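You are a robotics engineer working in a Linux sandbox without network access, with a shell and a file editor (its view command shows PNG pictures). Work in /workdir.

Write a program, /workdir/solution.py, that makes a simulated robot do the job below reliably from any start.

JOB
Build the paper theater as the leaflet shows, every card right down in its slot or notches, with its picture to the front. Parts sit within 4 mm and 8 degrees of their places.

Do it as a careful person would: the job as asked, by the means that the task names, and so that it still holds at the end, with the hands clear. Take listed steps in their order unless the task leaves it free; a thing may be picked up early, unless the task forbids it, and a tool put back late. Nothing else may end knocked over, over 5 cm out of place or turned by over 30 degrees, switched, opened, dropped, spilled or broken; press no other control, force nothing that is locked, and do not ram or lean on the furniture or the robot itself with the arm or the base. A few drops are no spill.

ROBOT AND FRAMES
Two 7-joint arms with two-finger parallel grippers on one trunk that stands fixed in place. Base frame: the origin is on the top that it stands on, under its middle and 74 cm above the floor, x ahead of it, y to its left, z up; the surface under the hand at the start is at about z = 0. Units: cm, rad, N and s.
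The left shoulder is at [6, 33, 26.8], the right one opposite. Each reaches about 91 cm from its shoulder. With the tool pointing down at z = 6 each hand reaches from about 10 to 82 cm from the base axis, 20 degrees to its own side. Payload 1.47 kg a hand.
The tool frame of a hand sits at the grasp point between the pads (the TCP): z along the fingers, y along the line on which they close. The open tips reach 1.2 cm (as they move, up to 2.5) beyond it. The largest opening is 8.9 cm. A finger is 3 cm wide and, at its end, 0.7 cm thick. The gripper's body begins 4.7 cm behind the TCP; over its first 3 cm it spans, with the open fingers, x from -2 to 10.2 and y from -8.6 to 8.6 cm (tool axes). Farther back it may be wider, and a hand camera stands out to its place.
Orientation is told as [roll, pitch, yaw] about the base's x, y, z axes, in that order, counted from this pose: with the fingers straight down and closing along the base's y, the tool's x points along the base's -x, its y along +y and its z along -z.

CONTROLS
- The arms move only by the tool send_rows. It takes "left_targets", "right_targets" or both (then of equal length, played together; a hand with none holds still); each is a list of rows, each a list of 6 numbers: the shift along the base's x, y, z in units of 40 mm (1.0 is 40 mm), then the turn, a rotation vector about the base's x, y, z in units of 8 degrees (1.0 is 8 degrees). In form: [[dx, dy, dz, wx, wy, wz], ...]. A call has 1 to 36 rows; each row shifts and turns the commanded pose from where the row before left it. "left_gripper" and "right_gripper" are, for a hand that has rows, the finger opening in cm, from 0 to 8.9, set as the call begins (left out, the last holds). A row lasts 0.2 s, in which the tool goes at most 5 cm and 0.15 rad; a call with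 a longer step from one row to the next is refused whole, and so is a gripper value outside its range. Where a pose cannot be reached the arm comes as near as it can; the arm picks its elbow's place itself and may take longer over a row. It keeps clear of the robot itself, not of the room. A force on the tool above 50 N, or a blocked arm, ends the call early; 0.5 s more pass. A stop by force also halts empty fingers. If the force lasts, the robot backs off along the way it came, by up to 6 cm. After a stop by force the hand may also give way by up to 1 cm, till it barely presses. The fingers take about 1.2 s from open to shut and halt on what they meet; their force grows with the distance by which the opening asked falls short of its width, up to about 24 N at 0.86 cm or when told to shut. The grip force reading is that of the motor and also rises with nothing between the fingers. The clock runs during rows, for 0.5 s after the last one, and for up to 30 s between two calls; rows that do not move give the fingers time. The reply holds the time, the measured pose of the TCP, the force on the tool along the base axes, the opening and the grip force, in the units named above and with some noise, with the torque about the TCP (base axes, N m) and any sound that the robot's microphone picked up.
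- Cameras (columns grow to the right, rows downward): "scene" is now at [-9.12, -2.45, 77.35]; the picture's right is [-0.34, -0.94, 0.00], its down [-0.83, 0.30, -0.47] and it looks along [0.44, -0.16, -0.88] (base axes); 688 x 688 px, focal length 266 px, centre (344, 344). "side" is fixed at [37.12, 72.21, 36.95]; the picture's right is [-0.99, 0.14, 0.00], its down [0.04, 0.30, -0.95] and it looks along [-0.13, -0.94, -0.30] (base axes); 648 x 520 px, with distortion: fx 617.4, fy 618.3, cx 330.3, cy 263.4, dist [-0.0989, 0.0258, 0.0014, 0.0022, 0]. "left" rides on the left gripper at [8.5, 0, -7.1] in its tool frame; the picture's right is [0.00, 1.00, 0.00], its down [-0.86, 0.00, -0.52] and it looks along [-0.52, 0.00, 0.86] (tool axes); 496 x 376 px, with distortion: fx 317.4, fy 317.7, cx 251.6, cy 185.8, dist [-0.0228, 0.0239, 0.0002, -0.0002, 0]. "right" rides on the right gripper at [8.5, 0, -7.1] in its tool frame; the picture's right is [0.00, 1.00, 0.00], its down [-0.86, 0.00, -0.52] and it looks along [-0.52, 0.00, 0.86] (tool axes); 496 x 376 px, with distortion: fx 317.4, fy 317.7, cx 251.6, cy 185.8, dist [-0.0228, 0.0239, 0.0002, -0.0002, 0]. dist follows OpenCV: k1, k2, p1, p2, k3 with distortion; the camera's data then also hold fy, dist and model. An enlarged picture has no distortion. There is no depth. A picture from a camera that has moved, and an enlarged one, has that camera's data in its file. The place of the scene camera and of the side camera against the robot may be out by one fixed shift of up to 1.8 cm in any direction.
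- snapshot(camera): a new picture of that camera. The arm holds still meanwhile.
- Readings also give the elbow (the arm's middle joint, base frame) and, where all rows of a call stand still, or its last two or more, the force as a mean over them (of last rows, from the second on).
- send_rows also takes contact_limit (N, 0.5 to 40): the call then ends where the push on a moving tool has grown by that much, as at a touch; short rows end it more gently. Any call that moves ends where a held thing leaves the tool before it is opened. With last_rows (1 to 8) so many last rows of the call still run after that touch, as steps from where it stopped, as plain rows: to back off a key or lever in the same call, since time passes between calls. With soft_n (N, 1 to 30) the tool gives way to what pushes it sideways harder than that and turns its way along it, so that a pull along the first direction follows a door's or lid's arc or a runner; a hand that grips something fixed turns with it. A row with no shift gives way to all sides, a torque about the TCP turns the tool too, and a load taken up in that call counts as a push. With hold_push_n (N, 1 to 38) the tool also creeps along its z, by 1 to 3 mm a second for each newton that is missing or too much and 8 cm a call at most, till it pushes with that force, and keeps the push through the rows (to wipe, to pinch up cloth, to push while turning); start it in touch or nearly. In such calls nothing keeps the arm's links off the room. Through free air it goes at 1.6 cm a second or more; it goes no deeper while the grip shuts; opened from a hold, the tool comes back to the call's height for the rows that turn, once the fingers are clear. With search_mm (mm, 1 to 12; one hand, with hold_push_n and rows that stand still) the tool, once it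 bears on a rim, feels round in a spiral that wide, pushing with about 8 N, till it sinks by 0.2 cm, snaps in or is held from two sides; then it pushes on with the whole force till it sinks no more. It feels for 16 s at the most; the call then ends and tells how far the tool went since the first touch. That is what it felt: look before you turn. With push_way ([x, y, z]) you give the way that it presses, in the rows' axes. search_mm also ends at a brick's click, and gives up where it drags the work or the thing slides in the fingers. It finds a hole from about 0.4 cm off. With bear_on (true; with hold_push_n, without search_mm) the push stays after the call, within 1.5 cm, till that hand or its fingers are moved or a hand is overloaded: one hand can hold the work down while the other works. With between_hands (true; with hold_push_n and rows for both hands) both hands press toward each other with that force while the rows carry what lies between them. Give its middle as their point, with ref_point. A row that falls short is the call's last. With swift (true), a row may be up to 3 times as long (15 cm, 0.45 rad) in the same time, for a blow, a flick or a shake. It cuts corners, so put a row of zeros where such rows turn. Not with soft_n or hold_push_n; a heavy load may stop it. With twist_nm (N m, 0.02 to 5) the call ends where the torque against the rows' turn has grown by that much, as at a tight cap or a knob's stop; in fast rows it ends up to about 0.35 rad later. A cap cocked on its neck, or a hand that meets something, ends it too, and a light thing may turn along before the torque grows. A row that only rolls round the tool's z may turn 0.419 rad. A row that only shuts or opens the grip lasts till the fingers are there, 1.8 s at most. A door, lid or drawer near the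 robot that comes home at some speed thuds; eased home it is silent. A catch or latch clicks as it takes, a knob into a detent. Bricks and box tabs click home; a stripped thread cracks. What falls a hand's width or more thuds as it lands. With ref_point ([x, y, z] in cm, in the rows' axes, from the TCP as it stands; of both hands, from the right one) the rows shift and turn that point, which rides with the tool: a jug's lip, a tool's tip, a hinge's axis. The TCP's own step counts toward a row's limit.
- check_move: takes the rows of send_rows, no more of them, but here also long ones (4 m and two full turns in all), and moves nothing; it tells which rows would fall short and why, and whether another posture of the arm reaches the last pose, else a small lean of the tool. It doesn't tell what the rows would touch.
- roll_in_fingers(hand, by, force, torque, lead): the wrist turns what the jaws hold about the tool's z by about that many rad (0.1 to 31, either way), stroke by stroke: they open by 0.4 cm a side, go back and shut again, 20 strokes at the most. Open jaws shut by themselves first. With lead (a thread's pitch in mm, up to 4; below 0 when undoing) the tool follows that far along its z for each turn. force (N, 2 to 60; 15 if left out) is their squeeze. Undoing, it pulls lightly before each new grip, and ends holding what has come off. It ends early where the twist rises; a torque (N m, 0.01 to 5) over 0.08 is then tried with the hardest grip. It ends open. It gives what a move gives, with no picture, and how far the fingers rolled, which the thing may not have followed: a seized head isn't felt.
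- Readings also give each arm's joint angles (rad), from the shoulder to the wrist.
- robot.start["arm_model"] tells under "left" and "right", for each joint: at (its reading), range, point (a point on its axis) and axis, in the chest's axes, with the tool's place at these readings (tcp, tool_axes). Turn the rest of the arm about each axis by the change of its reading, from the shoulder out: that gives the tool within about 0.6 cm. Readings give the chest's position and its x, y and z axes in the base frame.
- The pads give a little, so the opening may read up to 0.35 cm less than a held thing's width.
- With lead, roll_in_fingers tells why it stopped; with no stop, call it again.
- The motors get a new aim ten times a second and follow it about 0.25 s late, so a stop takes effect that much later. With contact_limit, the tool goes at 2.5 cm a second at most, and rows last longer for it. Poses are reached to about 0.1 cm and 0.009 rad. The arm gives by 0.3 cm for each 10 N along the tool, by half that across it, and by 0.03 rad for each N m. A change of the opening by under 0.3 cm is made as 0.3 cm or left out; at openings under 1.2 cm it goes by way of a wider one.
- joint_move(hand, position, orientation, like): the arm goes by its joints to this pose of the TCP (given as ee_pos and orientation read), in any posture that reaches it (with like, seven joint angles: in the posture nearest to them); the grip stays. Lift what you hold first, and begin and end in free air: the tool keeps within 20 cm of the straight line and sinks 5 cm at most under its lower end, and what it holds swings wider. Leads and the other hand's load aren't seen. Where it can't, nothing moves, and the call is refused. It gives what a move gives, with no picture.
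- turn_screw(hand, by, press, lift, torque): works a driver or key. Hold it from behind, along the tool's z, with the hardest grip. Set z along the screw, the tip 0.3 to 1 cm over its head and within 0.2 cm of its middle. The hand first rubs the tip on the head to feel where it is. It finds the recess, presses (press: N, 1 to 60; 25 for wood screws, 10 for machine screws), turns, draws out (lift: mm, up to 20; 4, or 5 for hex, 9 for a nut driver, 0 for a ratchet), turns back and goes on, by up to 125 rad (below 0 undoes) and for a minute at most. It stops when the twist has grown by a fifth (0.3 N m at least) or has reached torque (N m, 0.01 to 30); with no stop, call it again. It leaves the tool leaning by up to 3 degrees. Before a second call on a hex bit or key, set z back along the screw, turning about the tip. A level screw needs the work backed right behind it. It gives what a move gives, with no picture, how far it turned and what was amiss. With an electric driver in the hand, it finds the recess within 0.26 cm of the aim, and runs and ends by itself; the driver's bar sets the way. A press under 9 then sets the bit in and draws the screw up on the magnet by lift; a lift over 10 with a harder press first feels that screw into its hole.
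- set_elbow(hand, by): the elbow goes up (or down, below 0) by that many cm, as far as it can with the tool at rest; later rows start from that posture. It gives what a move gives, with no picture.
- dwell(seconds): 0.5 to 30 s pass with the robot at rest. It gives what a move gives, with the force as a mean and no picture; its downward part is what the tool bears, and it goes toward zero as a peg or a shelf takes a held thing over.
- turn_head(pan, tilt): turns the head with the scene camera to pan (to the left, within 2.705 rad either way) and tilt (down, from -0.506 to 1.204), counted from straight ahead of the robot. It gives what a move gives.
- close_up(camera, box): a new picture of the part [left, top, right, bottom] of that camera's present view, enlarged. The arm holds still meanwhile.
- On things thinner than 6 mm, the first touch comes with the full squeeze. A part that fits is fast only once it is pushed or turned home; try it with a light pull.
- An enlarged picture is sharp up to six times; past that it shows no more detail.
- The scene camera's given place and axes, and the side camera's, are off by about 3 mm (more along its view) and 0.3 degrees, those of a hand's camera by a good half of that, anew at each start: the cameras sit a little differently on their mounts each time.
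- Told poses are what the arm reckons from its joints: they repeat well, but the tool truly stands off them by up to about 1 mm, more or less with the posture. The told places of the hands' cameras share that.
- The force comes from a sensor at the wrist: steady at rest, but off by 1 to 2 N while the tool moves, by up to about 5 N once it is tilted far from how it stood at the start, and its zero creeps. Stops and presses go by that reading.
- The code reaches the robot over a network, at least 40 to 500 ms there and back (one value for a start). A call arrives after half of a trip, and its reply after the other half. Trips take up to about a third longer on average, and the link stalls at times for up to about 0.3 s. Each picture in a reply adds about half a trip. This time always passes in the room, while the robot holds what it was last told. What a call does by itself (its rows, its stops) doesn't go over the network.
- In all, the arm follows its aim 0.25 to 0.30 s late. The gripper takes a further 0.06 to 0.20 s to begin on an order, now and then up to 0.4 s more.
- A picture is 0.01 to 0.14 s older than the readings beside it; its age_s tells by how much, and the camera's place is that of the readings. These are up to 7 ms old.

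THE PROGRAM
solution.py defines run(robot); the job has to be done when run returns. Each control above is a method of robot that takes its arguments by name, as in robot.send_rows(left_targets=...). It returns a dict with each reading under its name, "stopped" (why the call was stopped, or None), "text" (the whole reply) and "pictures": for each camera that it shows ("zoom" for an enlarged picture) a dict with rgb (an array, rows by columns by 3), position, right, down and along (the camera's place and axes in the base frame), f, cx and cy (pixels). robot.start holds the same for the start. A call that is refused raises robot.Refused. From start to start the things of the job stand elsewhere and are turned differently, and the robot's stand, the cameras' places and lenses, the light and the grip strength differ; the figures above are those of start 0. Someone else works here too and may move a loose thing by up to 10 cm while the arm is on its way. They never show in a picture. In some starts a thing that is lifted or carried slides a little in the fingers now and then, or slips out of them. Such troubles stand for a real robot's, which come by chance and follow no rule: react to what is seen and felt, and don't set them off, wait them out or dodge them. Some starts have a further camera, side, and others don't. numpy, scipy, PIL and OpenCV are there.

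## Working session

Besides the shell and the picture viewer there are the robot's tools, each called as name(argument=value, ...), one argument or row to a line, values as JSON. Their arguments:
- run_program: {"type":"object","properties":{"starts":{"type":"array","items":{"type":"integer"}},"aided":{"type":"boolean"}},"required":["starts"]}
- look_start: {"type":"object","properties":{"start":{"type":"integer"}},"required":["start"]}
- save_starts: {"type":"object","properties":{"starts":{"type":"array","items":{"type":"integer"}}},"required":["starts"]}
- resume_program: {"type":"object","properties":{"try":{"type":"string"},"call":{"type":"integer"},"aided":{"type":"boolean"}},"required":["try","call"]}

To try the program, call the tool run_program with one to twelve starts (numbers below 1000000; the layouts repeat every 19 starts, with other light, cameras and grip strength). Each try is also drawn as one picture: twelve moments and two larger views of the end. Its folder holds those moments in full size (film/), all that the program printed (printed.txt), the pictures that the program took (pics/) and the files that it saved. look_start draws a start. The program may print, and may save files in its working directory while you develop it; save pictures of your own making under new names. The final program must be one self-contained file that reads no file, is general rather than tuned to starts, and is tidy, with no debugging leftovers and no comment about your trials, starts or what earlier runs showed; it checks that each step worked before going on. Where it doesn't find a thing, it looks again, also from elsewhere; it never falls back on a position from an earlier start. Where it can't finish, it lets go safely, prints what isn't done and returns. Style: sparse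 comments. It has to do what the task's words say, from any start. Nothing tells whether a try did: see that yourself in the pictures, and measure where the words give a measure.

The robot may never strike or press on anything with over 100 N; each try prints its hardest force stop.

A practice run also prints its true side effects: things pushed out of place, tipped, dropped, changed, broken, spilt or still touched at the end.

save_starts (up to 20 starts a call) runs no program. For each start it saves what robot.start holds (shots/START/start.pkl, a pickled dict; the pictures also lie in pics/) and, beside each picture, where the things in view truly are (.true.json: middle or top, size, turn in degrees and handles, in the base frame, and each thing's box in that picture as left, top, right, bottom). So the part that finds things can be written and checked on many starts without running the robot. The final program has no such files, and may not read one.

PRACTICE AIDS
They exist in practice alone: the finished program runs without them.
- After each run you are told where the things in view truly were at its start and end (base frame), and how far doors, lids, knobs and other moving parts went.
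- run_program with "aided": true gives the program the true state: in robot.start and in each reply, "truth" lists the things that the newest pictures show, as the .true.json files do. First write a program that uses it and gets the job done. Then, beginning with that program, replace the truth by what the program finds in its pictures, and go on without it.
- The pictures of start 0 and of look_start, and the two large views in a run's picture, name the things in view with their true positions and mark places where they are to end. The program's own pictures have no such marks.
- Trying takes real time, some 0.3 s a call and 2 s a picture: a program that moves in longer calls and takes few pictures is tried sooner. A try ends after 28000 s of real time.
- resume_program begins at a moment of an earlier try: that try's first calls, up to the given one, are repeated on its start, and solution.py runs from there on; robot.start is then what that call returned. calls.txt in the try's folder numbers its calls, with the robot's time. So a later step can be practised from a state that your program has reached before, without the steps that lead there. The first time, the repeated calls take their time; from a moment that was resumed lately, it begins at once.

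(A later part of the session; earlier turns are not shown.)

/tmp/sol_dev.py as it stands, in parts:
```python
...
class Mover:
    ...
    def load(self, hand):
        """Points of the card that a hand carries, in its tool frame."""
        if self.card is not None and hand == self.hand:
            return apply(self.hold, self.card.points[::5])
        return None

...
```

```bash
cd /workdir && cat src/d_rig.py && grep -c 'does not go in' runs/0[12]*/log.txt | grep -v ':0' ; sed -n 150,260p runs/030_start8/log.txt | cut -c1-150
```

```text
# ---------------------------------------------------------------- the robot's controls

ROW_UNIT = np.repeat([4, deg(8)], 3)
ROW_GRAIN = np.repeat([0.01, 0.002], 3)


class Rig:
    """The robot's controls and readings in terms of poses."""

    def __init__(self, robot):
        self.robot = robot
        self.state = dict(robot.start)
        self.aim = {hand: self.tool(hand) for hand in HANDS}
        self.head = None

    def call(self, control, **arguments):
        try:
            reply = getattr(self.robot, control)(**arguments)
        except self.robot.Refused as refusal:
            raise Trouble(f"{control} was refused: {refusal}") from refusal
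        self.state.update(reply)
        return reply

    def tool(self, hand):
        pose = shift(*self.state[f"{hand}_ee_pos"])
        pose[:3, :3] = Rotation.from_euler("xyz", self.state[f"{hand}_orientation"]).as_matrix()
        return pose @ TOOL_DOWN

    def joints(self, hand):
        return np.array(self.state[f"{hand}_joint angles"])

    def opening(self, hand):
        return self.state[f"{hand}_opening"]

    def rows(self, hand, rows, **options):
        """Sends rows; tells whether all of them were played."""
        options = {name: value for name, value in options.items() if value is not None}
        for first in range(0, len(rows), 36):
            options[f"{hand}_targets"] = np.asarray(rows[first:first + 36], float).tolist()
            if self.call("send_rows", **options)["stopped"]:
                return False
        return True

    def steps(self, hand, poses, pace):
        """Rows that go straight from pose to pose, so many cm each, and the poses that they pass."""
        rows, passed = [], [self.aim[hand]]
        for end in poses:
            start = passed[-1]
            way, twist = end[:3, 3] - start[:3, 3], rotvec(end @ inverse(start))
            count = max(1, math.ceil(norm(way) / pace), math.ceil(norm(twist) / min(0.12, 0.06 * pace)))
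            path = np.round(np.linspace(0, np.r_[way, twist], count + 1) / ROW_GRAIN) * ROW_GRAIN
            rows.extend(np.diff(path, axis=0) / ROW_UNIT)
            passed += [shift(*start[:3, 3]) @ nudge(move) @ shift(*-start[:3, 3]) @ start for move in path[1:]]
        return rows, passed

    def settle(self, hand, aim):
        """Notes where the arm now aims, which its readings show only roughly; tells whether it is there."""
        there = are_close(aim, self.tool(hand), 0.6, 0.025)
        self.aim[hand] = aim if there else self.tool(hand)
        return there

    def line(self, hand, poses, pace=2.5, limit=None, rest=0):
        """Goes through poses; tells whether it got through without a touch."""
        rows, passed = self.steps(hand, poses, pace)
        if not self.rows(hand, rows + [np.zeros(6)] * rest, contact_limit=limit):
            tool = self.tool(hand)
            nearest = min(passed, key=lambda pose: norm((pose - tool)[:3, 3]) + 20 * norm(rotvec(inverse(pose) @ tool)))
            self.settle(hand, shift(z=tool[2, 3] - nearest[2, 3]) @ nearest)
            return False
        if not self.settle(hand, passed[-1]):
            raise OutOfReach(f"the {hand} arm fell short")
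        return True

    def wipe(self, hand, poses, deeper):
        """From a touch, goes through poses while the arm's own give bears down."""
        self.rows(hand, [np.r_[0, 0, -deeper / 2, 0, 0, 0] / ROW_UNIT] * 2)
        self.rows(hand, self.steps(hand, poses, 0.5)[0], contact_limit=24)
        self.aim[hand] = self.tool(hand)

    def rise(self, hand, by, pace=2.5):
        """Lifts the tool as far as it will go."""
        with contextlib.suppress(OutOfReach):
            self.line(hand, [shift(z=by) @ self.aim[hand]], pace)

    def fingers(self, hand, opening):
        self.rows(hand, [np.zeros(6)] * 3, **{f"{hand}_gripper": opening})

    def pause(self, hand):
        self.rows(hand, [np.zeros(6)])

    def swing(self, hand, pose, posture):
        """Goes by the joints; tells whether it got there unhindered."""
        angles = Rotation.from_matrix((pose @ TOOL_DOWN)[:3, :3]).as_euler("xyz")
        reply = self.call("joint_move", hand=hand, position=pose[:3, 3].tolist(), orientation=angles.tolist(),
                          like=posture.tolist())
        return self.settle(hand, pose) and not reply["stopped"]

    def felt_a_drop(self):
        return "left the tool" in (self.state.get("stopped") or "")

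    def snapshot(self, camera):
        return View(self.call("snapshot", camera=camera)["pictures"][camera])

    def face_the_table(self):
        self.call("turn_head", pan=0.0, tilt=1.0)
        self.head = self.snapshot("scene")

    def close_up(self, points):
        """An enlarged scene picture that takes in some points."""
        pixels = self.head.project(points)
        size = np.array(self.head.rgb.shape[1::-1])
        half = np.clip(np.ptp(pixels, axis=0).max() / 2, size.min() / 12, size.min() / 2)
        middle = np.clip((pixels.min(0) + pixels.max(0)) / 2, half, size - half)
        box = np.round(np.r_[middle - half, middle + half]).astype(int).tolist()
        return View(self.call("close_up", camera="scene", box=box)["pictures"]["zoom"])
runs/029_start3/log.txt:1
runs/029_start45/log.txt:1
  #397 look (24.01 -5.59 24.03°) q1.00 n112 reach 0 d(0.03 -0.01 -0.03°)
    #398 line STOP z2.07 err [-0.   -0.01  1.67] [ 2. -0. -2.] F [0.4, 0.9, -0.9] 0.32 8
    #400 line STOP z2.16 err [0.06 0.01 1.76] [ 2. -0. -2.] F [0.5, 0.0, -1.5] 0.32 8
    #402 line STOP z2.11 err [0.03 0.02 1.71] [ 3. -0. -3.] F [0.7, 0.6, -1.1] 0.32 8
    #404 line STOP z1.97 err [-0.13 -0.03  1.57] [ 0.  2. -2.] F [-0.5, -1.3, -0.5] 0.29 8
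    #406 line STOP z2.10 err [ 0.02 -0.02  1.7 ] [ 3. -0. -3.] F [0.5, 0.7, -1.3] 0.32 8
    #408 line STOP z2.16 err [0.03 0.01 1.76] [ 3. -0. -3.] F [0.4, 0.3, -0.5] 0.32 8
    #410 line STOP z2.17 err [ 0.02 -0.02  1.77] [ 3. -0. -3.] F [0.3, 0.5, -0.8] 0.29 8
   ! #411 feed_in: Trouble the card does not go in
  #415 show q0.92 d [-0.011 -0.027] -0.21° raw [-0.03 -0.03]
  #418 look (23.99 -5.59 24.13°) q1.00 n115 reach 0 d(-0.02 0.01 0.10°)
  #420 look (23.99 -5.57 24.14°) q1.00 n112 reach 0 d(0.00 0.01 0.01°)
    #421 line STOP z2.03 err [-0.   -0.03  1.63] [-0. -2. -1.] F [0.6, 0.2, -1.2] 0.32 8
    #423 line STOP z0.88 err [ 0.01 -0.05  0.48] [-2. -2. -0.] F [0.2, 0.2, -0.4] 0.29 8
  fed 0.18
== fence #426 t880 right cost 0.3 lean 0 u -0.0
  #431 look (38.53 -35.22 -66.26°) q1.00 n226 reach 0 d(-0.07 0.01 0.01°)
  #433 look (38.52 -35.29 -66.29°) q0.84 n107 reach 0 d(0.07 -0.03 -0.03°)
  #440 show q0.90 d [-0.04  -0.466] -0.18° raw [-0.04 -0.47]
  #443 look (23.95 -5.54 24.39°) q1.00 n85 reach 0 d(-0.02 0.04 0.25°)
  #445 look (23.96 -5.53 24.56°) q0.75 n60 reach 0 d(0.01 0.01 0.16°)
    #446 line ok   z2.05 err [-0.04  0.01  0.  ] [0. 5. 0.] F [0.3, 0.0, -0.4] 0.29 3.5
    #447 line STOP z1.65 err [-0.01 -0.03  1.25] [ -2. -36.  -1.] F [0.8, 0.5, -0.4] 0.29 8
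    #449 line STOP z2.55 err [-0.03 -0.02  0.5 ] [-2.  9. -1.] F [0.6, 0.5, 0.2] 0.29 3.5
    #451 line STOP z2.44 err [0.05 0.01 0.39] [ 2.  8. -5.] F [0.5, 1.5, 0.1] 0.32 3.5
    #453 line STOP z2.44 err [-0.04 -0.02  0.39] [-2. 10.  0.] F [0.4, 0.0, 0.8] 0.29 3.5
    #455 line STOP z2.32 err [0.08 0.01 0.27] [-2.  9. -1.] F [0.7, 0.5, 0.0] 0.29 3.5
    #457 line STOP z2.52 err [-0.03  0.    0.47] [-2.  8. -1.] F [0.1, 0.6, 0.2] 0.29 3.5
    #459 line STOP z2.51 err [ 0.01 -0.01  0.46] [-2.  9. -1.] F [0.4, 0.6, 0.4] 0.29 3.5
   ! #460 feed_in: Trouble the card does not go in
  #464 show q0.92 d [-0.014 -0.675] 0.09° raw [-0.01 -0.67]
  #467 look (23.89 -5.55 24.48°) q1.00 n86 reach 0 d(-0.07 0.01 -0.08°)
  #469 look (23.94 -5.58 24.66°) q0.75 n60 reach 0 d(0.03 -0.04 0.19°)
    #470 line ok   z2.06 err [-0.    0.02  0.02] [2. 6. 3.] F [0.7, 0.8, -0.3] 0.29 3.5
    #471 line STOP z0.68 err [ 0.07 -0.01  0.28] [ 2. -3. -1.] F [0.5, 0.4, 0.3] 0.29 8
  fed -0.02
== stage arch #474 t986 left cost 0.0 lean 0 u -0.0
  #479 look (23.39 21.43 -106.25°) q1.00 n168 reach 0 d(-0.12 0.11 0.04°)
  #481 look (23.36 21.42 -106.24°) q1.00 n170 reach 0 d(0.02 -0.03 0.01°)
  #490 show q0.97 d [ 0.028 -0.07 ] -0.11° raw [ 0.07 -0.07]
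  #493 look (23.92 -5.59 24.32°) q1.00 n16 reach 0 d(-0.02 -0.00 -0.35°)
  #495 look (23.97 -5.54 24.28°) q1.00 n31 reach 0 d(0.06 0.02 -0.04°)
    #496 line ok   z2.02 err [-0.05 -0.06 -0.03] [-3.  6. -2.] F [1.1, 0.7, -1.2] 0.25 3.5
    #497 line ok   z0.66 err [ 0.01 -0.08  0.26] [ 0. -5.  0.] F [0.2, 0.7, 2.6] 0.25 8
  fed -0.04
== left rail #500 t1042 left cost 2.8 lean 40 u 1.1
  #503 look (23.25 21.35 -106.30°) q1.00 n220 reach 0 d(0.10 -0.08 -0.06°)
  #505 look (23.30 21.33 -106.31°) q1.00 n142 reach 0 d(0.00 0.05 -0.01°)
  #514 show q0.95 d [-0.032 -0.034] 0.22° raw [-0.08 -0.03]
  #519 look (23.99 -5.53 24.37°) q1.00 n22 reach 0 d(0.02 0.00 0.09°)
  #521 look (23.98 -5.52 24.55°) q1.00 n44 reach 0 d(-0.00 0.02 0.18°)
    #522 line ok   z12.48 err [-0.07  0.05  0.28] [-0.  4.  1.] F [1.3, 1.1, 2.2] 0.29 8
  fed -0.02
== right rail #525 t1094 right cost 0.0 lean 0 u -0.0
  #530 look (38.53 -35.26 -66.26°) q0.97 n267 reach 0 d(-0.03 0.01 0.02°)
  #532 look (38.56 -35.34 -66.29°) q1.00 n136 reach 0 d(0.08 0.00 -0.02°)
  #539 show q0.95 d [-0.023 -0.187] -0.39° raw [-0.06 -0.19]
  #542 look (23.93 -5.63 24.32°) q1.00 n64 reach 0 d(-0.10 -0.08 -0.22°)
  #544 look (23.90 -5.64 24.50°) q1.00 n29 reach 0 d(-0.02 -0.00 0.18°)
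    #545 line ok   z12.49 err [ 0.05 -0.07  0.29] [-3. -2.  4.] F [0.2, 0.9, 5.4] 0.29 8
  fed -0.01
== moon hanger #548 t1141 right cost 0.0 lean 0 u -0.0
  #551 look (38.50 -35.25 -66.27°) q1.00 n286 reach 0 d(-0.10 -0.02 0.02°)
  #553 look (38.53 -35.31 -66.27°) q0.88 n249 reach 0 d(0.07 -0.00 -0.00°)
  #560 show q0.99 d [-0.015 -0.024] 0.33° raw [-0.04 -0.02]
  #563 look (23.96 -5.52 24.52°) q0.94 n160 reach 0 d(0.10 0.09 0.01°)
  #565 look (23.94 -5.55 24.55°) q0.87 n125 reach 0 d(-0.03 -0.01 0.03°)
    #566 line ok   z9.29 err [0.08 0.03 0.29] [-2. -3. -2.] F [-1.1, -0.1, 6.0] 0.25 8
  fed -0.01
== cloud hanger #569 t1186 left cost 1.4 lean 28 u 0.8
  #574 look (23.24 21.37 -106.38°) q1.00 n251 reach 0 d(-0.02 -0.07 -0.07°)
  #576 look (23.27 21.36 -106.32°) q1.00 n245 reach 0 d(0.00 0.03 0.06°)
  #585 show q0.80 d [-0.001  0.   ] -0.35° raw [-0.    0.03]
  #588 look (23.98 -5.57 24.19°) q0.99 n220 reach 0 d(0.03 -0.04 -0.36°)
  #590 look (23.97 -5.57 24.23°) q0.96 n185 reach 0 d(-0.00 0.01 0.05°)
    #591 line ok   z10.60 err [ 0.07 -0.12  0.3 ] [-8. -5. -2.] F [-0.2, 0.4, 4.8] 0.29 8
  fed 0.00
TRUTH bad=0: night -0.02 0.04 0.00 y-0 t0 | hill -0.01 0.02 0.05 y-0 t0 | pine -0.01 -0.00 -0.05 y-0 t1 | cottage -0.00 0.01 0.05 y-0 t0 | hedgehog -0
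END t1242 calls 597 pics 114 cpu 46
```

```bash
cd /workdir && cat src/a_kit.py
```

```text
"""Builds the paper theater card by card, in the leaflet's order.

Lengths are in cm, angles in rad, poses are 4 x 4 matrices in the robot's base frame.
A card's or board's own frame has x to the right (seen from the front), y to the back
and z up, with the origin under its middle.
"""
import contextlib
import copy
import functools
import itertools
import math
from collections import namedtuple

import cv2
import numpy as np
from scipy.ndimage import gaussian_filter, gaussian_filter1d, maximum_filter1d, uniform_filter
from scipy.sparse import csr_matrix
from scipy.sparse.csgraph import dijkstra
from scipy.spatial import KDTree
from scipy.spatial.transform import Rotation

HANDS = ("left", "right")
deg = math.radians


class Trouble(Exception):
    """A step did not work out."""


class GivenUp(Exception):
    """The job cannot be finished."""


class OutOfReach(Trouble):
    """An arm cannot get to a pose."""


class Moved(Trouble):
    """A board is not where it was last seen."""

    def __init__(self, board):
        super().__init__(f"the {board.name} is not where it was")
        self.board = board


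# ---------------------------------------------------------------- geometry

def shift(x=0.0, y=0.0, z=0.0):
    pose = np.eye(4)
    pose[:3, 3] = x, y, z
    return pose


def turn(x=0.0, y=0.0, z=0.0):
    pose = np.eye(4)
    pose[:3, :3] = cv2.Rodrigues(np.array([x, y, z], float))[0]
    return pose


def nudge(move):
    return shift(*move[:3]) @ turn(*move[3:])


def planar(x, y, yaw):
    return shift(x, y) @ turn(z=yaw)


def yaw_of(pose):
    return math.atan2(pose[1, 0], pose[0, 0])


def levelled(pose):
    return planar(*pose[:2, 3], yaw_of(pose))


def wrap(angle):
    return (angle + np.pi) % (2 * np.pi) - np.pi


def are_close(pose, other, distance, angle):
    off = inverse(pose) @ other
    return norm(off[:3, 3]) < distance and norm(rotvec(off)) < angle


def apply(pose, points):
    return np.asarray(points, float) @ pose[:3, :3].T + pose[:3, 3]


def inverse(pose):
    return np.linalg.inv(pose)


def rotvec(matrix):
    return Rotation.from_matrix(matrix[..., :3, :3]).as_rotvec()


def norm(vectors):
    return np.linalg.norm(vectors, axis=-1)


def upright(outline, y=0.0):
    outline = np.asarray(outline, float)
    return np.insert(outline, 1, y, axis=-1)


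def corners(box):
    return np.array([[x, y, z] for x in box[0:2] for y in box[2:4] for z in box[4:6]])


# ---------------------------------------------------------------- the kit

HALF_THICK = 0.15
TAB = 1.5


def mirrored(half):
    return half + [(-u, z) for u, z in half[::-1] if u]


def tab(half_width):
    return [(half_width - 0.2, 0), (half_width, 0.2), (half_width, TAB)]


def notch(u, edge, depth, funnel):
    """A funnelled notch, counter-clockwise; depth is below 0 in a top edge."""
    way = np.sign(depth)
    side = [(0.18 + funnel, edge), (0.18, edge + way * funnel), (0.18, edge + depth)]
    return [(u - way * du, z) for du, z in side] + [(u + way * du, z) for du, z in side[::-1]]


def arc(u, z, a, b, start, end, count):
    return [(u + a * math.cos(t), z + b * math.sin(t))
            for t in np.radians(np.linspace(start, end, count))]


def tall_outline(half_tab):
    return mirrored(tab(half_tab) + [(9.5, TAB), (9.5, 14)] + notch(8, 14, -1.2, 0.3))


def hill_outline():
    crest = [(u, 6.7 + 0.8 * math.sin(math.pi * (u + 1.4) / 7.6)) for u in np.linspace(8.8, -8.8, 17)]
    foot = tab(7) + [(8.8, TAB)]
    return foot + crest + [(-u, z) for u, z in foot[::-1]]


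def fence_outline():
    half = tab(6) + [(8, TAB), (8, 2.1)]
    for u in np.arange(7.5, 0, -1.25):
        half += [(u + 0.31, 2.1), (u + 0.31, 3.3), (u, 3.7), (u - 0.31, 3.3), (u - 0.31, 2.1)]
    return mirrored(half + [(0.31, 2.1), (0.31, 3.3), (0, 3.7)])


def hanger_outline(bar, ornaments):
    below = []
    for u, shape in ornaments:
        below += [(u - 0.25, bar)] + [(u + du, z) for du, z in shape] + [(u + 0.25, bar)]
    return (notch(-8, bar, 0.5, 0.3) + below + notch(8, bar, 0.5, 0.3)
            + [(9.5, bar), (9.5, bar + 1.8), (-9.5, bar + 1.8), (-9.5, bar)])


ARCH_WINDOW = arc(0, 9.2, 7.4, 3.05, 180, 0, 15) + [(7.4, 2.35), (-7.4, 2.35)]
STAR = [(-0.25, 1.7), (-0.35, 1.5), (-1.14, 1.37), (-0.63, 0.77), (-0.7, 0), (0, 0.3),
        (0.7, 0), (0.63, 0.77), (1.14, 1.37), (0.35, 1.5), (0.25, 1.7)]
MOON = arc(0, 1.4, 1.4, 1.4, 100, 440, 18)
CLOUD = (arc(0, 1.2, 1.1, 1.1, 103, 160, 4) + arc(-1.1, 0.8, 0.8, 0.8, 90, 270, 7)
         + arc(1.2, 0.7, 0.7, 0.7, -90, 90, 7) + arc(0, 1.2, 1.1, 1.1, 12, 77, 4))
PINE = mirrored(tab(1.2) + [(1.4, TAB), (1.4, 1.9), (0.5, 1.9), (0.5, 2.5), (2.7, 2.5), (1.4, 4.3),
                            (2.2, 4.3), (1.03, 6.1), (1.6, 6.1), (0, 9.3)])
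COTTAGE = mirrored(tab(2) + [(2.5, TAB), (2.5, 4.5), (3.1, 4.5), (1.9, 6.9)])
COTTAGE[7:7] = [(1.5, 6.9), (1.5, 7.7), (0.85, 7.7), (0.85, 6.9)]
HEDGEHOG = (tab(1.7) + [(2.7, TAB), (3.25, 1.8), (2.95, 2.27), (3.38, 2.72), (2.95, 3.1), (3.25, 3.55),
                        (2.7, 3.77), (2.8, 4.3), (2.2, 4.4), (2.2, 4.95), (1.3, 5.2), (0.3, 5.4),
                        (-0.7, 5.1), (-1.7, 4.3), (-3.6, 3.25), (-3.6, 2.95), (-2.4, 2.1), (-2.4, TAB)]
            + [(-u, z) for u, z in tab(1.7)[::-1]])
TOADSTOOL = mirrored(tab(0.9) + [(1.1, TAB), (0.65, 4.1)] + arc(0, 4.1, 2.1, 2.2, 0, 82, 7))
RAIL = mirrored(notch(6, 0, 1.0, 0.4) + [(7.5, 0), (7.5, 3.4)] + notch(2.4, 3.4, -0.9, 0.28))

Grip = namedtuple("Grip", "u z lean cost")


class Board:
    """The theater's base or a card holder: a slotted block; a slot is (u, v, half length)."""

    def __init__(self, name, half_depth, top, slots):
        self.name = name
        self.half_size = (10.5, half_depth)
        self.top = top
        self.slots = slots
        self.pose = None
        self.just_found = self.vouched_for = False


class Berth:
    """Where a card stands on a board, and how deep it goes in there."""

    def __init__(self, board, local, depth):
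        self.board, self.local, self.depth = board, local, depth
        self.is_slot = local[2, 3] < board.top

    @property
    def pose(self):
        return self.board.pose @ self.local


class Card:
    """A part of the kit: its shape, its berths in the holders and in the theater, and where it is now."""

    def __init__(self, name, hue, outline, rests, seats, grips, releases=(np.eye(4),), window=None):
        self.name, self.hue, self.rests, self.seats = name, hue, rests, seats
        self.grips, self.releases = grips, releases
        self.berth, self.home, self.facing_known = rests[0], False, True
        self.is_like_wood = 15 < hue < 50
        self.loops = [np.array(loop, float) for loop in (outline, window) if loop]
        u, z = self.loops[0].T
        self.height, self.half_width = z.max(), np.abs(u).max()
        self.crown, self.half_foot = u[z > self.height - 0.005].mean(), np.abs(u[z < 0.05]).max()
        self.mask = mask = np.zeros((150, 200), np.uint8)
        cv2.fillPoly(mask, [np.round(loop * 10 + (100, 0)).astype(np.int32) for loop in self.loops], 1)
        self.inside, self.fine = (upright(np.argwhere(mask[::step, ::step].T) * step / 10 - (10, 0)) for step in (6, 2))
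        self.centre = self.fine.mean(0)
        self.points = np.vstack([self.inside, upright(outline_samples(self.loops, 0.6)[0]), upright(self.loops[0])])
        self.tree = KDTree(self.fine)
        self.strips = []
        for row in range(0, 150, 5):
            ends = np.flatnonzero(np.diff(np.r_[0, mask[row:row + 5].any(0), 0])) / 10 - 10.05
            self.strips += [(a, b, row / 10, min(row / 10 + 0.5, self.height)) for a, b in ends.reshape(-1, 2)]

    def mismatch(self, pose, other):
        """How far the card at one pose sticks out of itself at another."""
        return self.tree.query(apply(inverse(other) @ pose, self.points))[0].max()


def outline_samples(loops, step, margin=0.0):
    """Evenly spread points on counter-clockwise loops, and the outward normals there."""
    points, normals = [], []
    for loop in loops:
        loop = np.asarray(loop, float)
        for a, b in zip(loop, np.roll(loop, -1, 0)):
            length = norm(b - a)
            if length > 2 * margin + 0.05:
                along = (b - a) / length
                count = max(1, round((length - 2 * margin) / step))
                for s in margin + (np.arange(count) + 0.5) * (length - 2 * margin) / count:
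                    points.append(a + s * along)
                    normals.append((along[1], -along[0]))
    return np.array(points), np.array(normals)


def top_grips(z, places=(0,), lowest=0.0, cost=0.0):
    """Finger tips at height z of the card, upright or leaning in the card's plane."""
    return [Grip(u - 0.8 * math.sin(lean), max(z, lowest + 1.55 * abs(math.sin(lean))), lean,
                 cost + 0.25 * abs(u - places[0]) + 2.7 * abs(lean))
            for u in places for lean in np.radians([0, 15, -15, 28, -28, 40, -40])]


def end_grips(height_left, height_right):
    """Leaning grips at a card's ends, which keep the knuckles beside a taller neighbour."""
    return [Grip(side * u, z, side * deg(lean), cost)
            for u, lean, cost in ((8.3, 36, 0), (7.8, 45, 0.5), (8.5, 30, 0.35))
            for side, z in ((-1, height_left), (1, height_right))]


def part_way(depth, tilt):
    """Where the night sky leaves the knuckles no room, a card is let go part way in, tilted forward."""
    return shift(z=TAB) @ turn(x=deg(tilt)) @ shift(z=-depth)


def make_kit():
    """The base, the two holders, and the cards in the leaflet's order."""
    base = Board("theater base", 7.6, 2.2, [(0, 6, 8.17), (0, 3.6, 7.17), (-4.6, 1.2, 1.37), (3.4, 1.2, 2.17),
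                                            (-1.2, -1.2, 1.87), (5.6, -1.2, 1.07), (0, -3.6, 6.17), (0, -6, 7.67)])
    rows = [(0, v, 9.97) for v in (-7.2, -3.6, 0, 3.6, 7.2)]
    one, two = (Board(f"holder of the {tallest}", 8.8, 1.8, rows) for tallest in ("night sky", "stage arch"))

    def packed(holder, u, v):
        return [Berth(holder, shift(u, v, 0.5) @ turn(z=yaw), 1.3) for yaw in (0, np.pi)]

    def slot(u, v):
        return [Berth(base, shift(u, v, 0.7), TAB)]

    def across(u):
        return [Berth(base, shift(u, 0, 12.5) @ turn(z=deg(yaw)), 2.2) for yaw in (90, -90)]

    def hung(v, z):
        return [Berth(base, shift(0, v, z), 1.4)]

    rail_grips = top_grips(1.7, (0, 4.4, -4.4), 1.6)
    return base, (one, two), [
        Card("night sky", 228, tall_outline(8), packed(one, 0, 7.2), slot(0, 6),
             top_grips(8.8) + top_grips(11.3, cost=4)),
        Card("hill", 165, hill_outline(), packed(two, 0, 3.6) + packed(one, 0, 7.2), slot(0, 3.6),
             end_grips(4.1, 3.7) + top_grips(6.7, (2.4,), cost=1), (np.eye(4), part_way(0.45, 7))),
        Card("pine tree", 125, PINE, packed(one, 5.2, 0), slot(-4.6, 1.2), top_grips(7.5), [part_way(0.8, 2)]),
        Card("cottage", 25, COTTAGE, packed(two, 4, -3.6), slot(3.4, 1.2), top_grips(5.4), [part_way(0.55, 5)]),
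        Card("hedgehog", 22, HEDGEHOG, packed(one, -4.2, 0), slot(-1.2, -1.2), top_grips(3.2, (0.5,))),
        Card("toadstool", 10, TOADSTOOL, packed(two, -5, -3.6), slot(5.6, -1.2), top_grips(4.1)),
        Card("fence", 95, fence_outline(), packed(one, 0, -7.2), slot(0, -3.6), top_grips(1.85, (0, 3.75, -3.75), 1.8)),
        Card("stage arch", 345, tall_outline(7.5), packed(two, 0, 7.2), slot(0, -6),
             top_grips(10.3) + top_grips(11.6, cost=4), window=ARCH_WINDOW),
        Card("left rail", 32, RAIL, packed(two, 0, -7.2), across(-8), rail_grips),
        Card("right rail", 32, RAIL, packed(one, 0, -3.6), across(8), rail_grips),
        Card("moon hanger", 48, hanger_outline(5.2, ((-2.6, STAR), (3, MOON))), packed(one, 0, 3.6),
             hung(2.4, 9.3), top_grips(3.4)),
        Card("cloud hanger", 262, hanger_outline(3.9, ((-4.8, CLOUD), (4.8, CLOUD))), packed(two, 0, 0),
             hung(-2.4, 10.6), top_grips(2.1, lowest=1.8)),
    ]
```

```bash
cd /workdir && sed -n 1,120p runs/029_start8/log.txt | cut -c1-150 | grep -v 'look.*q1.00.*XXX'
```

```text
  #6 found theater base (23.20 -5.45 24.26°)
  #6 found holder of the night sky (37.98 -35.40 -66.03°)
  #7 found holder of the stage arch (22.57 21.49 -105.71°)
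  camera_fix [-0.011 -0.096 -0.076] [ 1.216 -2.164 -1.276] (23.94 -5.42 23.81°) q1.00 n1164
  head left [ 0.912  0.047 -0.559] [ 0.261 -0.737 -6.44 ]
  camera_fix [-0.077  0.188 -0.427] [ 2.638 -0.754  0.122] (23.94 -5.42 24.02°) q1.00 n1172
  head right [ 0.89   0.015 -0.556] [ 0.182 -0.792 -2.849]
  #44 found holder of the night sky (38.53 -35.35 -66.43°)
  #45 found holder of the stage arch (23.56 21.42 -106.10°)
  edge -5.01
== night sky #46 t61 right cost 0.0 lean 0 u -0.0
  #49 look (38.46 -35.22 -66.30°) q1.00 n73 reach 0 d(-0.15 -0.01 0.14°)
  #51 look (38.46 -35.27 -66.18°) q1.00 n77 reach 0 d(0.05 -0.02 0.12°)
  #60 show q0.99 d [ 0.014 -0.   ] -0.30° raw [0.03 0.24]
  #65 look (23.92 -5.42 24.07°) q1.00 n211 reach 0 d(-0.02 0.01 0.05°)
  #67 look (23.95 -5.44 24.02°) q1.00 n228 reach 0 d(0.02 -0.02 -0.05°)
    #68 line ok   z2.03 err [-0.05  0.02 -0.02] [ 2.  4. -2.] F [0.3, -0.2, -0.5] 0.29 3.5
    #69 line STOP z0.73 err [0.03 0.01 0.33] [-4. -1. -0.] F [-0.4, -0.1, 1.6] 0.29 8
  fed 0.03
== hill #72 t118 left cost 9.1 lean -36 u -9.7
  #77 look (23.42 21.42 -106.08°) q1.00 n101 reach 0 d(0.04 -0.13 0.02°)
  #79 look (23.43 21.44 -106.12°) q1.00 n76 reach 0 d(-0.02 -0.00 -0.04°)
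  #86 show q0.99 d [-0.022 -0.   ] 0.29° raw [-0.05  0.25]
  #91 look (38.46 -35.13 -66.44°) q1.00 n108 reach 0 d(-0.13 0.05 -0.26°)
  #93 look (38.45 -35.13 -66.40°) q1.00 n78 reach 0 d(-0.01 -0.01 0.04°)
    #94 line ok   z1.66 err [-0.05  0.    0.01] [-1.  1.  1.] F [0.6, 0.3, -1.0] 0.29 3.5
    #95 line ok   z0.56 err [0.07 0.04 0.36] [ 2. -6.  0.] F [-0.2, 0.7, 2.8] 0.29 8
  fed 0.06
== hill #98 t177 right cost 6.4 lean -0 u 2.4
  #104 look (38.49 -35.25 -66.32°) q1.00 n100 reach 0 d(0.13 -0.01 0.08°)
  #106 look (38.50 -35.25 -66.27°) q0.96 n94 reach 0 d(0.00 0.01 0.05°)
  #113 show q1.00 d [ 0.554 -0.355] -3.74° raw [ 0.55 -0.36]
  #116 look (23.99 -5.42 23.92°) q1.00 n212 reach 0 d(0.05 -0.00 -0.10°)
  #118 look (23.96 -5.40 23.85°) q1.00 n156 reach 0 d(-0.02 0.02 -0.07°)
    #119 line STOP z2.12 err [0.03 0.04 0.07] [ 1. -4. -3.] F [-0.2, -0.3, -0.3] 0.29 3.5
    #120 line ok   z1.79 err [0.06 0.02 0.04] [-0. -2. -0.] F [-1.2, 0.3, -0.2] 0.29 8
  fed 0.04
  press with right yaw -90 cost 0.0
  #126 look (23.96 -5.42 23.93°) q1.00 n167 reach 0 d(-0.01 -0.01 0.08°)
    #128 line STOP z10.63 err [ 0.03  0.05 -0.58] [ 1. -2.  2.] F [0.3, -0.2, 0.5] 0.0 4
  pressed -0.02
== pine tree #130 t250 right cost 1.3 lean -0 u 0.0
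  #133 look (38.50 -35.24 -66.27°) q1.00 n176 reach 0 d(-0.01 0.00 0.00°)
  #135 look (38.47 -35.19 -66.28°) q1.00 n137 reach 0 d(-0.05 -0.01 -0.00°)
  #142 show q0.98 d [ 0.069 -0.496] 0.18° raw [ 0.07 -0.5 ]
  #145 look (23.99 -5.39 23.83°) q1.00 n125 reach 0 d(0.04 0.01 -0.10°)
  #147 look (23.97 -5.42 23.89°) q1.00 n115 reach 0 d(-0.03 -0.02 0.06°)
    #148 line ok   z1.41 err [ 0.02 -0.04  0.01] [ 0.  1. -3.] F [0.0, 0.1, -0.1] 0.29 8
  fed 0.01
  press with right yaw 180 cost 0.0
  #154 look (24.00 -5.40 23.84°) q1.00 n117 reach 0 d(0.04 0.00 -0.05°)
    #156 line STOP z12.44 err [ 0.07 -0.03 -0.59] [-2. -0.  2.] F [0.3, 0.0, 0.9] 0.0 4
  pressed -0.01
== cottage #158 t311 left cost 5.0 lean 15 u 0.4
  #163 look (23.36 21.39 -106.19°) q1.00 n194 reach 0 d(0.07 -0.05 -0.07°)
  #165 look (23.36 21.34 -106.21°) q0.94 n124 reach 0 d(0.04 0.02 -0.03°)
   REFUSED #170 joint_move left [ 1.02 -0.68 -0.19  2.49  0.37  1.51 -0.4 ] it found no way there; nothing moved
  #174 show q0.98 d [-0.15  -0.123] 1.28° raw [-0.15 -0.12]
  #177 look (23.99 -5.44 23.67°) q1.00 n160 reach 0 d(-0.02 -0.03 -0.17°)
  #179 look (24.00 -5.42 23.64°) q1.00 n129 reach 0 d(0.01 0.02 -0.03°)
    #180 line ok   z1.73 err [ 0.01 -0.    0.08] [-1. -1.  2.] F [0.0, 0.4, 2.2] 0.32 8
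  fed 0.08
  press with left yaw 90 cost 0.0
  #186 look (23.94 -5.45 23.64°) q1.00 n139 reach 0 d(-0.06 -0.01 0.00°)
    #188 line STOP z10.84 err [ 0.09 -0.01 -0.59] [-2. -2.  0.] F [0.5, 0.1, 0.1] 0.0 4
  pressed -0.01
== hedgehog #190 t384 right cost 0.0 lean 0 u 0.5
  #195 look (38.52 -35.21 -66.26°) q0.96 n189 reach 0 d(0.04 0.04 0.01°)
  #197 look (38.53 -35.30 -66.27°) q0.92 n153 reach 0 d(0.08 -0.02 -0.01°)
  #204 show q0.89 d [-0.054  0.   ] -0.32° raw [-0.14  0.01]
  #207 look (23.96 -5.43 23.88°) q1.00 n138 reach 0 d(0.02 0.02 0.24°)
  #209 look (23.97 -5.45 23.97°) q1.00 n103 reach 0 d(0.01 -0.02 0.08°)
    #210 line STOP z0.72 err [0.08 0.01 0.32] [ 0. -6.  1.] F [0.1, 0.4, 0.6] 0.29 8
  fed 0.02
== toadstool #213 t436 left cost 2.5 lean 40 u 1.1
  #218 look (23.25 21.36 -106.21°) q1.00 n113 reach 0 d(0.01 -0.12 0.01°)
  #220 look (23.27 21.34 -106.20°) q1.00 n111 reach 0 d(0.01 0.03 0.01°)
   REFUSED #225 joint_move left [ 1.02 -0.68 -0.19  2.49  0.37  1.51 -0.4 ] it found no way there; nothing moved
  #229 show q0.95 d [-0.664 -0.314] 4.67° raw [-0.66 -0.31]
  #232 look (24.04 -5.42 23.75°) q1.00 n126 reach 0 d(0.08 -0.00 -0.22°)
  #234 look (24.02 -5.39 23.73°) q1.00 n112 reach 0 d(-0.01 0.03 -0.01°)
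    #235 line STOP z0.76 err [-0.03 -0.01  0.36] [-2.  3.  4.] F [0.5, 0.2, 0.0] 0.29 8
  fed 0.06
== fence #238 t491 right cost 0.3 lean 0 u -0.0
  #243 look (38.48 -35.22 -66.25°) q1.00 n202 reach 0 d(-0.09 -0.01 0.02°)
  #245 look (38.48 -35.29 -66.27°) q0.84 n107 reach 0 d(0.07 -0.03 -0.01°)
  #252 show q0.89 d [ 0.01 -0.  ] -0.19° raw [0.02 0.03]
  #255 look (23.96 -5.39 23.91°) q1.00 n85 reach 0 d(-0.05 0.02 0.17°)
  #257 look (23.99 -5.45 24.04°) q1.00 n59 reach 0 d(0.00 -0.06 0.13°)
    #258 line ok   z2.01 err [ 0.05  0.01 -0.04] [3. 3. 1.] F [0.7, 0.2, -0.1] 0.29 3.5
    #259 line STOP z0.89 err [0.02 0.   0.49] [ 2. -2. -3.] F [0.2, 0.2, 0.9] 0.29 8
  fed 0.19
== stage arch #262 t545 left cost 0.0 lean 0 u -0.0
  #267 look (23.41 21.43 -106.20°) q1.00 n169 reach 0 d(-0.12 0.10 -0.00°)
  #269 look (23.37 21.41 -106.22°) q1.00 n170 reach 0 d(0.03 -0.02 -0.02°)
  #278 show q0.97 d [ 0.028 -0.   ] -0.18° raw [0.07 0.06]
  #281 look (24.01 -5.44 23.75°) q1.00 n16 reach 0 d(0.02 -0.00 -0.29°)
  #283 look (24.05 -5.40 23.76°) q1.00 n31 reach 0 d(0.06 0.02 0.01°)
    #284 line ok   z2.05 err [-0.04  0.05 -0.  ] [4. 3. 2.] F [1.0, -0.3, -0.5] 0.25 3.5
    #285 line ok   z0.68 err [-0.01 -0.04  0.28] [ 2. -3.  2.] F [-0.5, 0.4, 4.9] 0.25 8
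  fed -0.02
== left rail #288 t600 left cost 2.8 lean 40 u 1.1
  #291 look (23.30 21.35 -106.22°) q1.00 n218 reach 0 d(0.08 -0.06 0.00°)
  #293 look (23.32 21.33 -106.23°) q0.92 n136 reach 0 d(0.02 0.02 -0.01°)
  #302 show q0.93 d [-0.015 -0.   ] 0.46° raw [-0.04  0.04]
  #307 look (24.08 -5.39 23.83°) q1.00 n22 reach 0 d(0.03 0.00 0.07°)
  #309 look (24.06 -5.34 23.89°) q1.00 n38 reach 0 d(0.00 0.06 0.06°)
    #310 line ok   z12.46 err [-0.08  0.09  0.26] [-2.  6. -4.] F [1.5, 0.5, 4.1] 0.29 8
  fed -0.04
== right rail #313 t649 right cost 0.0 lean 0 u -0.0
  #318 look (38.49 -35.23 -66.32°) q1.00 n270 reach 0 d(-0.06 0.04 -0.05°)
  #320 look (38.49 -35.33 -66.37°) q1.00 n137 reach 0 d(0.09 -0.05 -0.05°)
  #327 show q0.95 d [-0.044 -0.02 ] 0.01° raw [-0.11 -0.02]
  #330 look (24.00 -5.44 23.89°) q1.00 n91 reach 0 d(-0.09 -0.07 -0.00°)
  #332 look (23.99 -5.45 23.85°) q1.00 n56 reach 0 d(-0.02 -0.00 -0.04°)
    #333 line ok   z12.50 err [-0.03  0.11  0.3 ] [-0. -2.  1.] F [-0.6, 0.0, 5.7] 0.29 8
  fed 0.00
== moon hanger #336 t696 right cost 0.0 lean 0 u -0.0
  #339 look (38.47 -35.23 -66.31°) q1.00 n288 reach 0 d(-0.10 0.03 0.06°)
  #341 look (38.48 -35.30 -66.32°) q0.88 n250 reach 0 d(0.07 -0.02 -0.01°)
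```

```bash
cd /workdir && python3 - <<'E'
import pickle,numpy as np
d=pickle.load(open('runs/030_start8/log.pkl','rb'))
for n,name,k,r in d['log']:
    if 64<=n<=82 and name=='send_rows':
        print(n, r['right_ee_pos'], r['right_orientation'], r['right_ft_force'], r['right_ft_torque'], len(k['right_targets']), (r['stopped'] or '')[:260])
print(d['log'][66][3]['text'])
print(d['log'][67][3]['text'])
E
```

```text
65 [21.06, -0.18, 15.05] [-0.003, -0.036, 0.419] [0.2, -0.1, -0.8] [0.02, 0.04, 0.0] 33 
67 [21.07, -0.12, 13.28] [-0.002, -0.036, 0.419] [0.4, -0.1, -0.6] [0.07, 0.09, -0.01] 16 
68 [21.29, -0.06, 13.15] [0.002, -0.019, 0.417] [0.3, 0.0, -0.8] [0.0, 0.06, 0.0] 16 stopped in row 6 (right hand): the force on the tool changed by as much as was asked; the commanded pose now lies on the row's line, as far along as the tool got
69 [21.23, -0.09, 14.7] [-0.002, -0.009, 0.417] [0.1, -0.2, -0.9] [0.03, 0.02, 0.0] 4 
70 [20.95, -0.09, 13.64] [-0.005, -0.035, 0.417] [0.5, 0.0, -1.2] [-0.09, 0.05, 0.03] 14 stopped in row 13 (right hand): the force on the tool changed by as much as was asked; the commanded pose now lies on the row's line, as far along as the tool got
71 [20.96, -0.11, 14.82] [-0.004, -0.037, 0.415] [0.1, -0.2, -0.8] [0.03, 0.01, 0.0] 3 
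72 [21.08, -0.31, 13.93] [-0.005, -0.028, 0.417] [0.3, -0.1, -0.1] [-0.06, 0.1, 0.01] 14 stopped in row 12 (right hand): the force on the tool changed by as much as was asked; the commanded pose now lies on the row's line, as far along as the tool got
73 [21.07, -0.31, 14.8] [-0.003, -0.032, 0.417] [0.2, 0.1, -0.6] [-0.02, 0.04, 0.0] 2 
74 [21.22, -0.01, 13.35] [-0.003, -0.03, 0.417] [0.4, 0.1, -0.2] [-0.03, 0.06, 0.02] 14 
75 [21.33, 0.07, 13.14] [0.0, -0.008, 0.417] [0.0, -0.7, -0.7] [0.02, -0.01, -0.03] 16 stopped in row 6 (right hand): the force on the tool changed by as much as was asked; the commanded pose now lies on the row's line, as far along as the tool got
76 [21.26, 0.06, 14.8] [0.002, -0.01, 0.417] [0.1, 0.2, -0.9] [-0.03, 0.03, -0.01] 4 
77 [20.62, -0.42, 13.92] [0.002, -0.025, 0.417] [-0.4, 0.2, 0.6] [-0.07, 0.2, -0.02] 18 stopped in row 15 (right hand): the force on the tool changed by as much as was asked; the commanded pose now lies on the row's line, as far along as the tool got
78 [20.56, -0.45, 14.78] [-0.002, -0.032, 0.417] [0.3, 0.3, -0.5] [-0.05, 0.05, -0.01] 2 
79 [20.69, -0.0, 13.94] [-0.002, -0.03, 0.419] [0.1, -0.2, 0.2] [0.0, 0.1, 0.01] 15 stopped in row 12 (right hand): the force on the tool changed by as much as was asked; the commanded pose now lies on the row's line, as far along as the tool got
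80 [20.67, -0.04, 14.77] [-0.002, -0.031, 0.417] [0.4, -0.5, -0.7] [0.09, 0.07, 0.0] 2 
81 [20.92, -0.49, 13.93] [-0.002, -0.028, 0.419] [0.3, -0.1, 0.6] [-0.04, 0.15, 0.0] 16 stopped in row 14 (right hand): the force on the tool changed by as much as was asked; the commanded pose now lies on the row's line, as far along as the tool got
82 [20.91, -0.51, 14.74] [-0.002, -0.031, 0.417] [0.2, 0.1, -0.5] [-0.01, 0.05, 0.0] 2 
t: 110.6
left_ee_pos: [15.19, 60.74, 43.29]
left_orientation: [-0.002, -0.002, -1.894]
left_ft_force: [0.0, 0.5, -0.5]
left_ft_torque: [-0.07, -0.01, -0.01]
left_opening: 8.87
left_grasp_force: 0.1
left_joint angles: [-1.203, -0.548, -0.03, 1.95, -0.017, 1.744, 0.017]
left_elbow: [2.01, 23.01, 54.51]
right_ee_pos: [21.07, -0.12, 13.28]
right_orientation: [-0.002, -0.036, 0.419]
right_ft_force: [0.4, -0.1, -0.6]
right_ft_torque: [0.07, 0.09, -0.01]
right_opening: 0.29
right_grasp_force: 25.0
right_joint angles: [1.117, -0.236, 0.037, 2.594, -0.024, 0.759, -2.389]
right_elbow: [5.1, -34.5, 56.48]
right joints allow a turn about the tool's z of: [6.283, -0.698]
chest position: [-0.0, 0.0, 26.8]
chest axes: [[1.0, 0.0, 0.0], [0.0, 1.0, 0.0], [0.0, 0.0, 1.0]]
head pan, tilt: [0.0, 1.0]
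t: 112.4
left_ee_pos: [15.18, 60.75, 43.29]
left_orientation: [-0.002, -0.002, -1.894]
left_ft_force: [-0.2, 0.2, -0.4]
left_ft_torque: [-0.03, -0.04, -0.01]
left_opening: 8.87
left_grasp_force: 0.0
left_joint angles: [-1.203, -0.548, -0.03, 1.948, -0.017, 1.744, 0.017]
left_elbow: [2.01, 23.01, 54.51]
right_ee_pos: [21.29, -0.06, 13.15]
right_orientation: [0.002, -0.019, 0.417]
right_ft_force: [0.3, 0.0, -0.8]
right_ft_torque: [0.0, 0.06, 0.0]
right_opening: 0.29
right_grasp_force: 24.9
right_joint angles: [1.117, -0.22, 0.024, 2.58, -0.009, 0.768, -2.412]
right_elbow: [5.31, -34.11, 56.49]
right joints allow a turn about the tool's z of: [6.283, -0.698]
chest position: [-0.0, 0.0, 26.8]
chest axes: [[1.0, 0.0, 0.0], [0.0, 1.0, 0.0], [0.0, 0.0, 1.0]]
head pan, tilt: [0.0, 1.0]
stopped in row 6 (right hand): the force on the tool changed by as much as was asked; the commanded pose now lies on the row's line, as far along as the tool got
```

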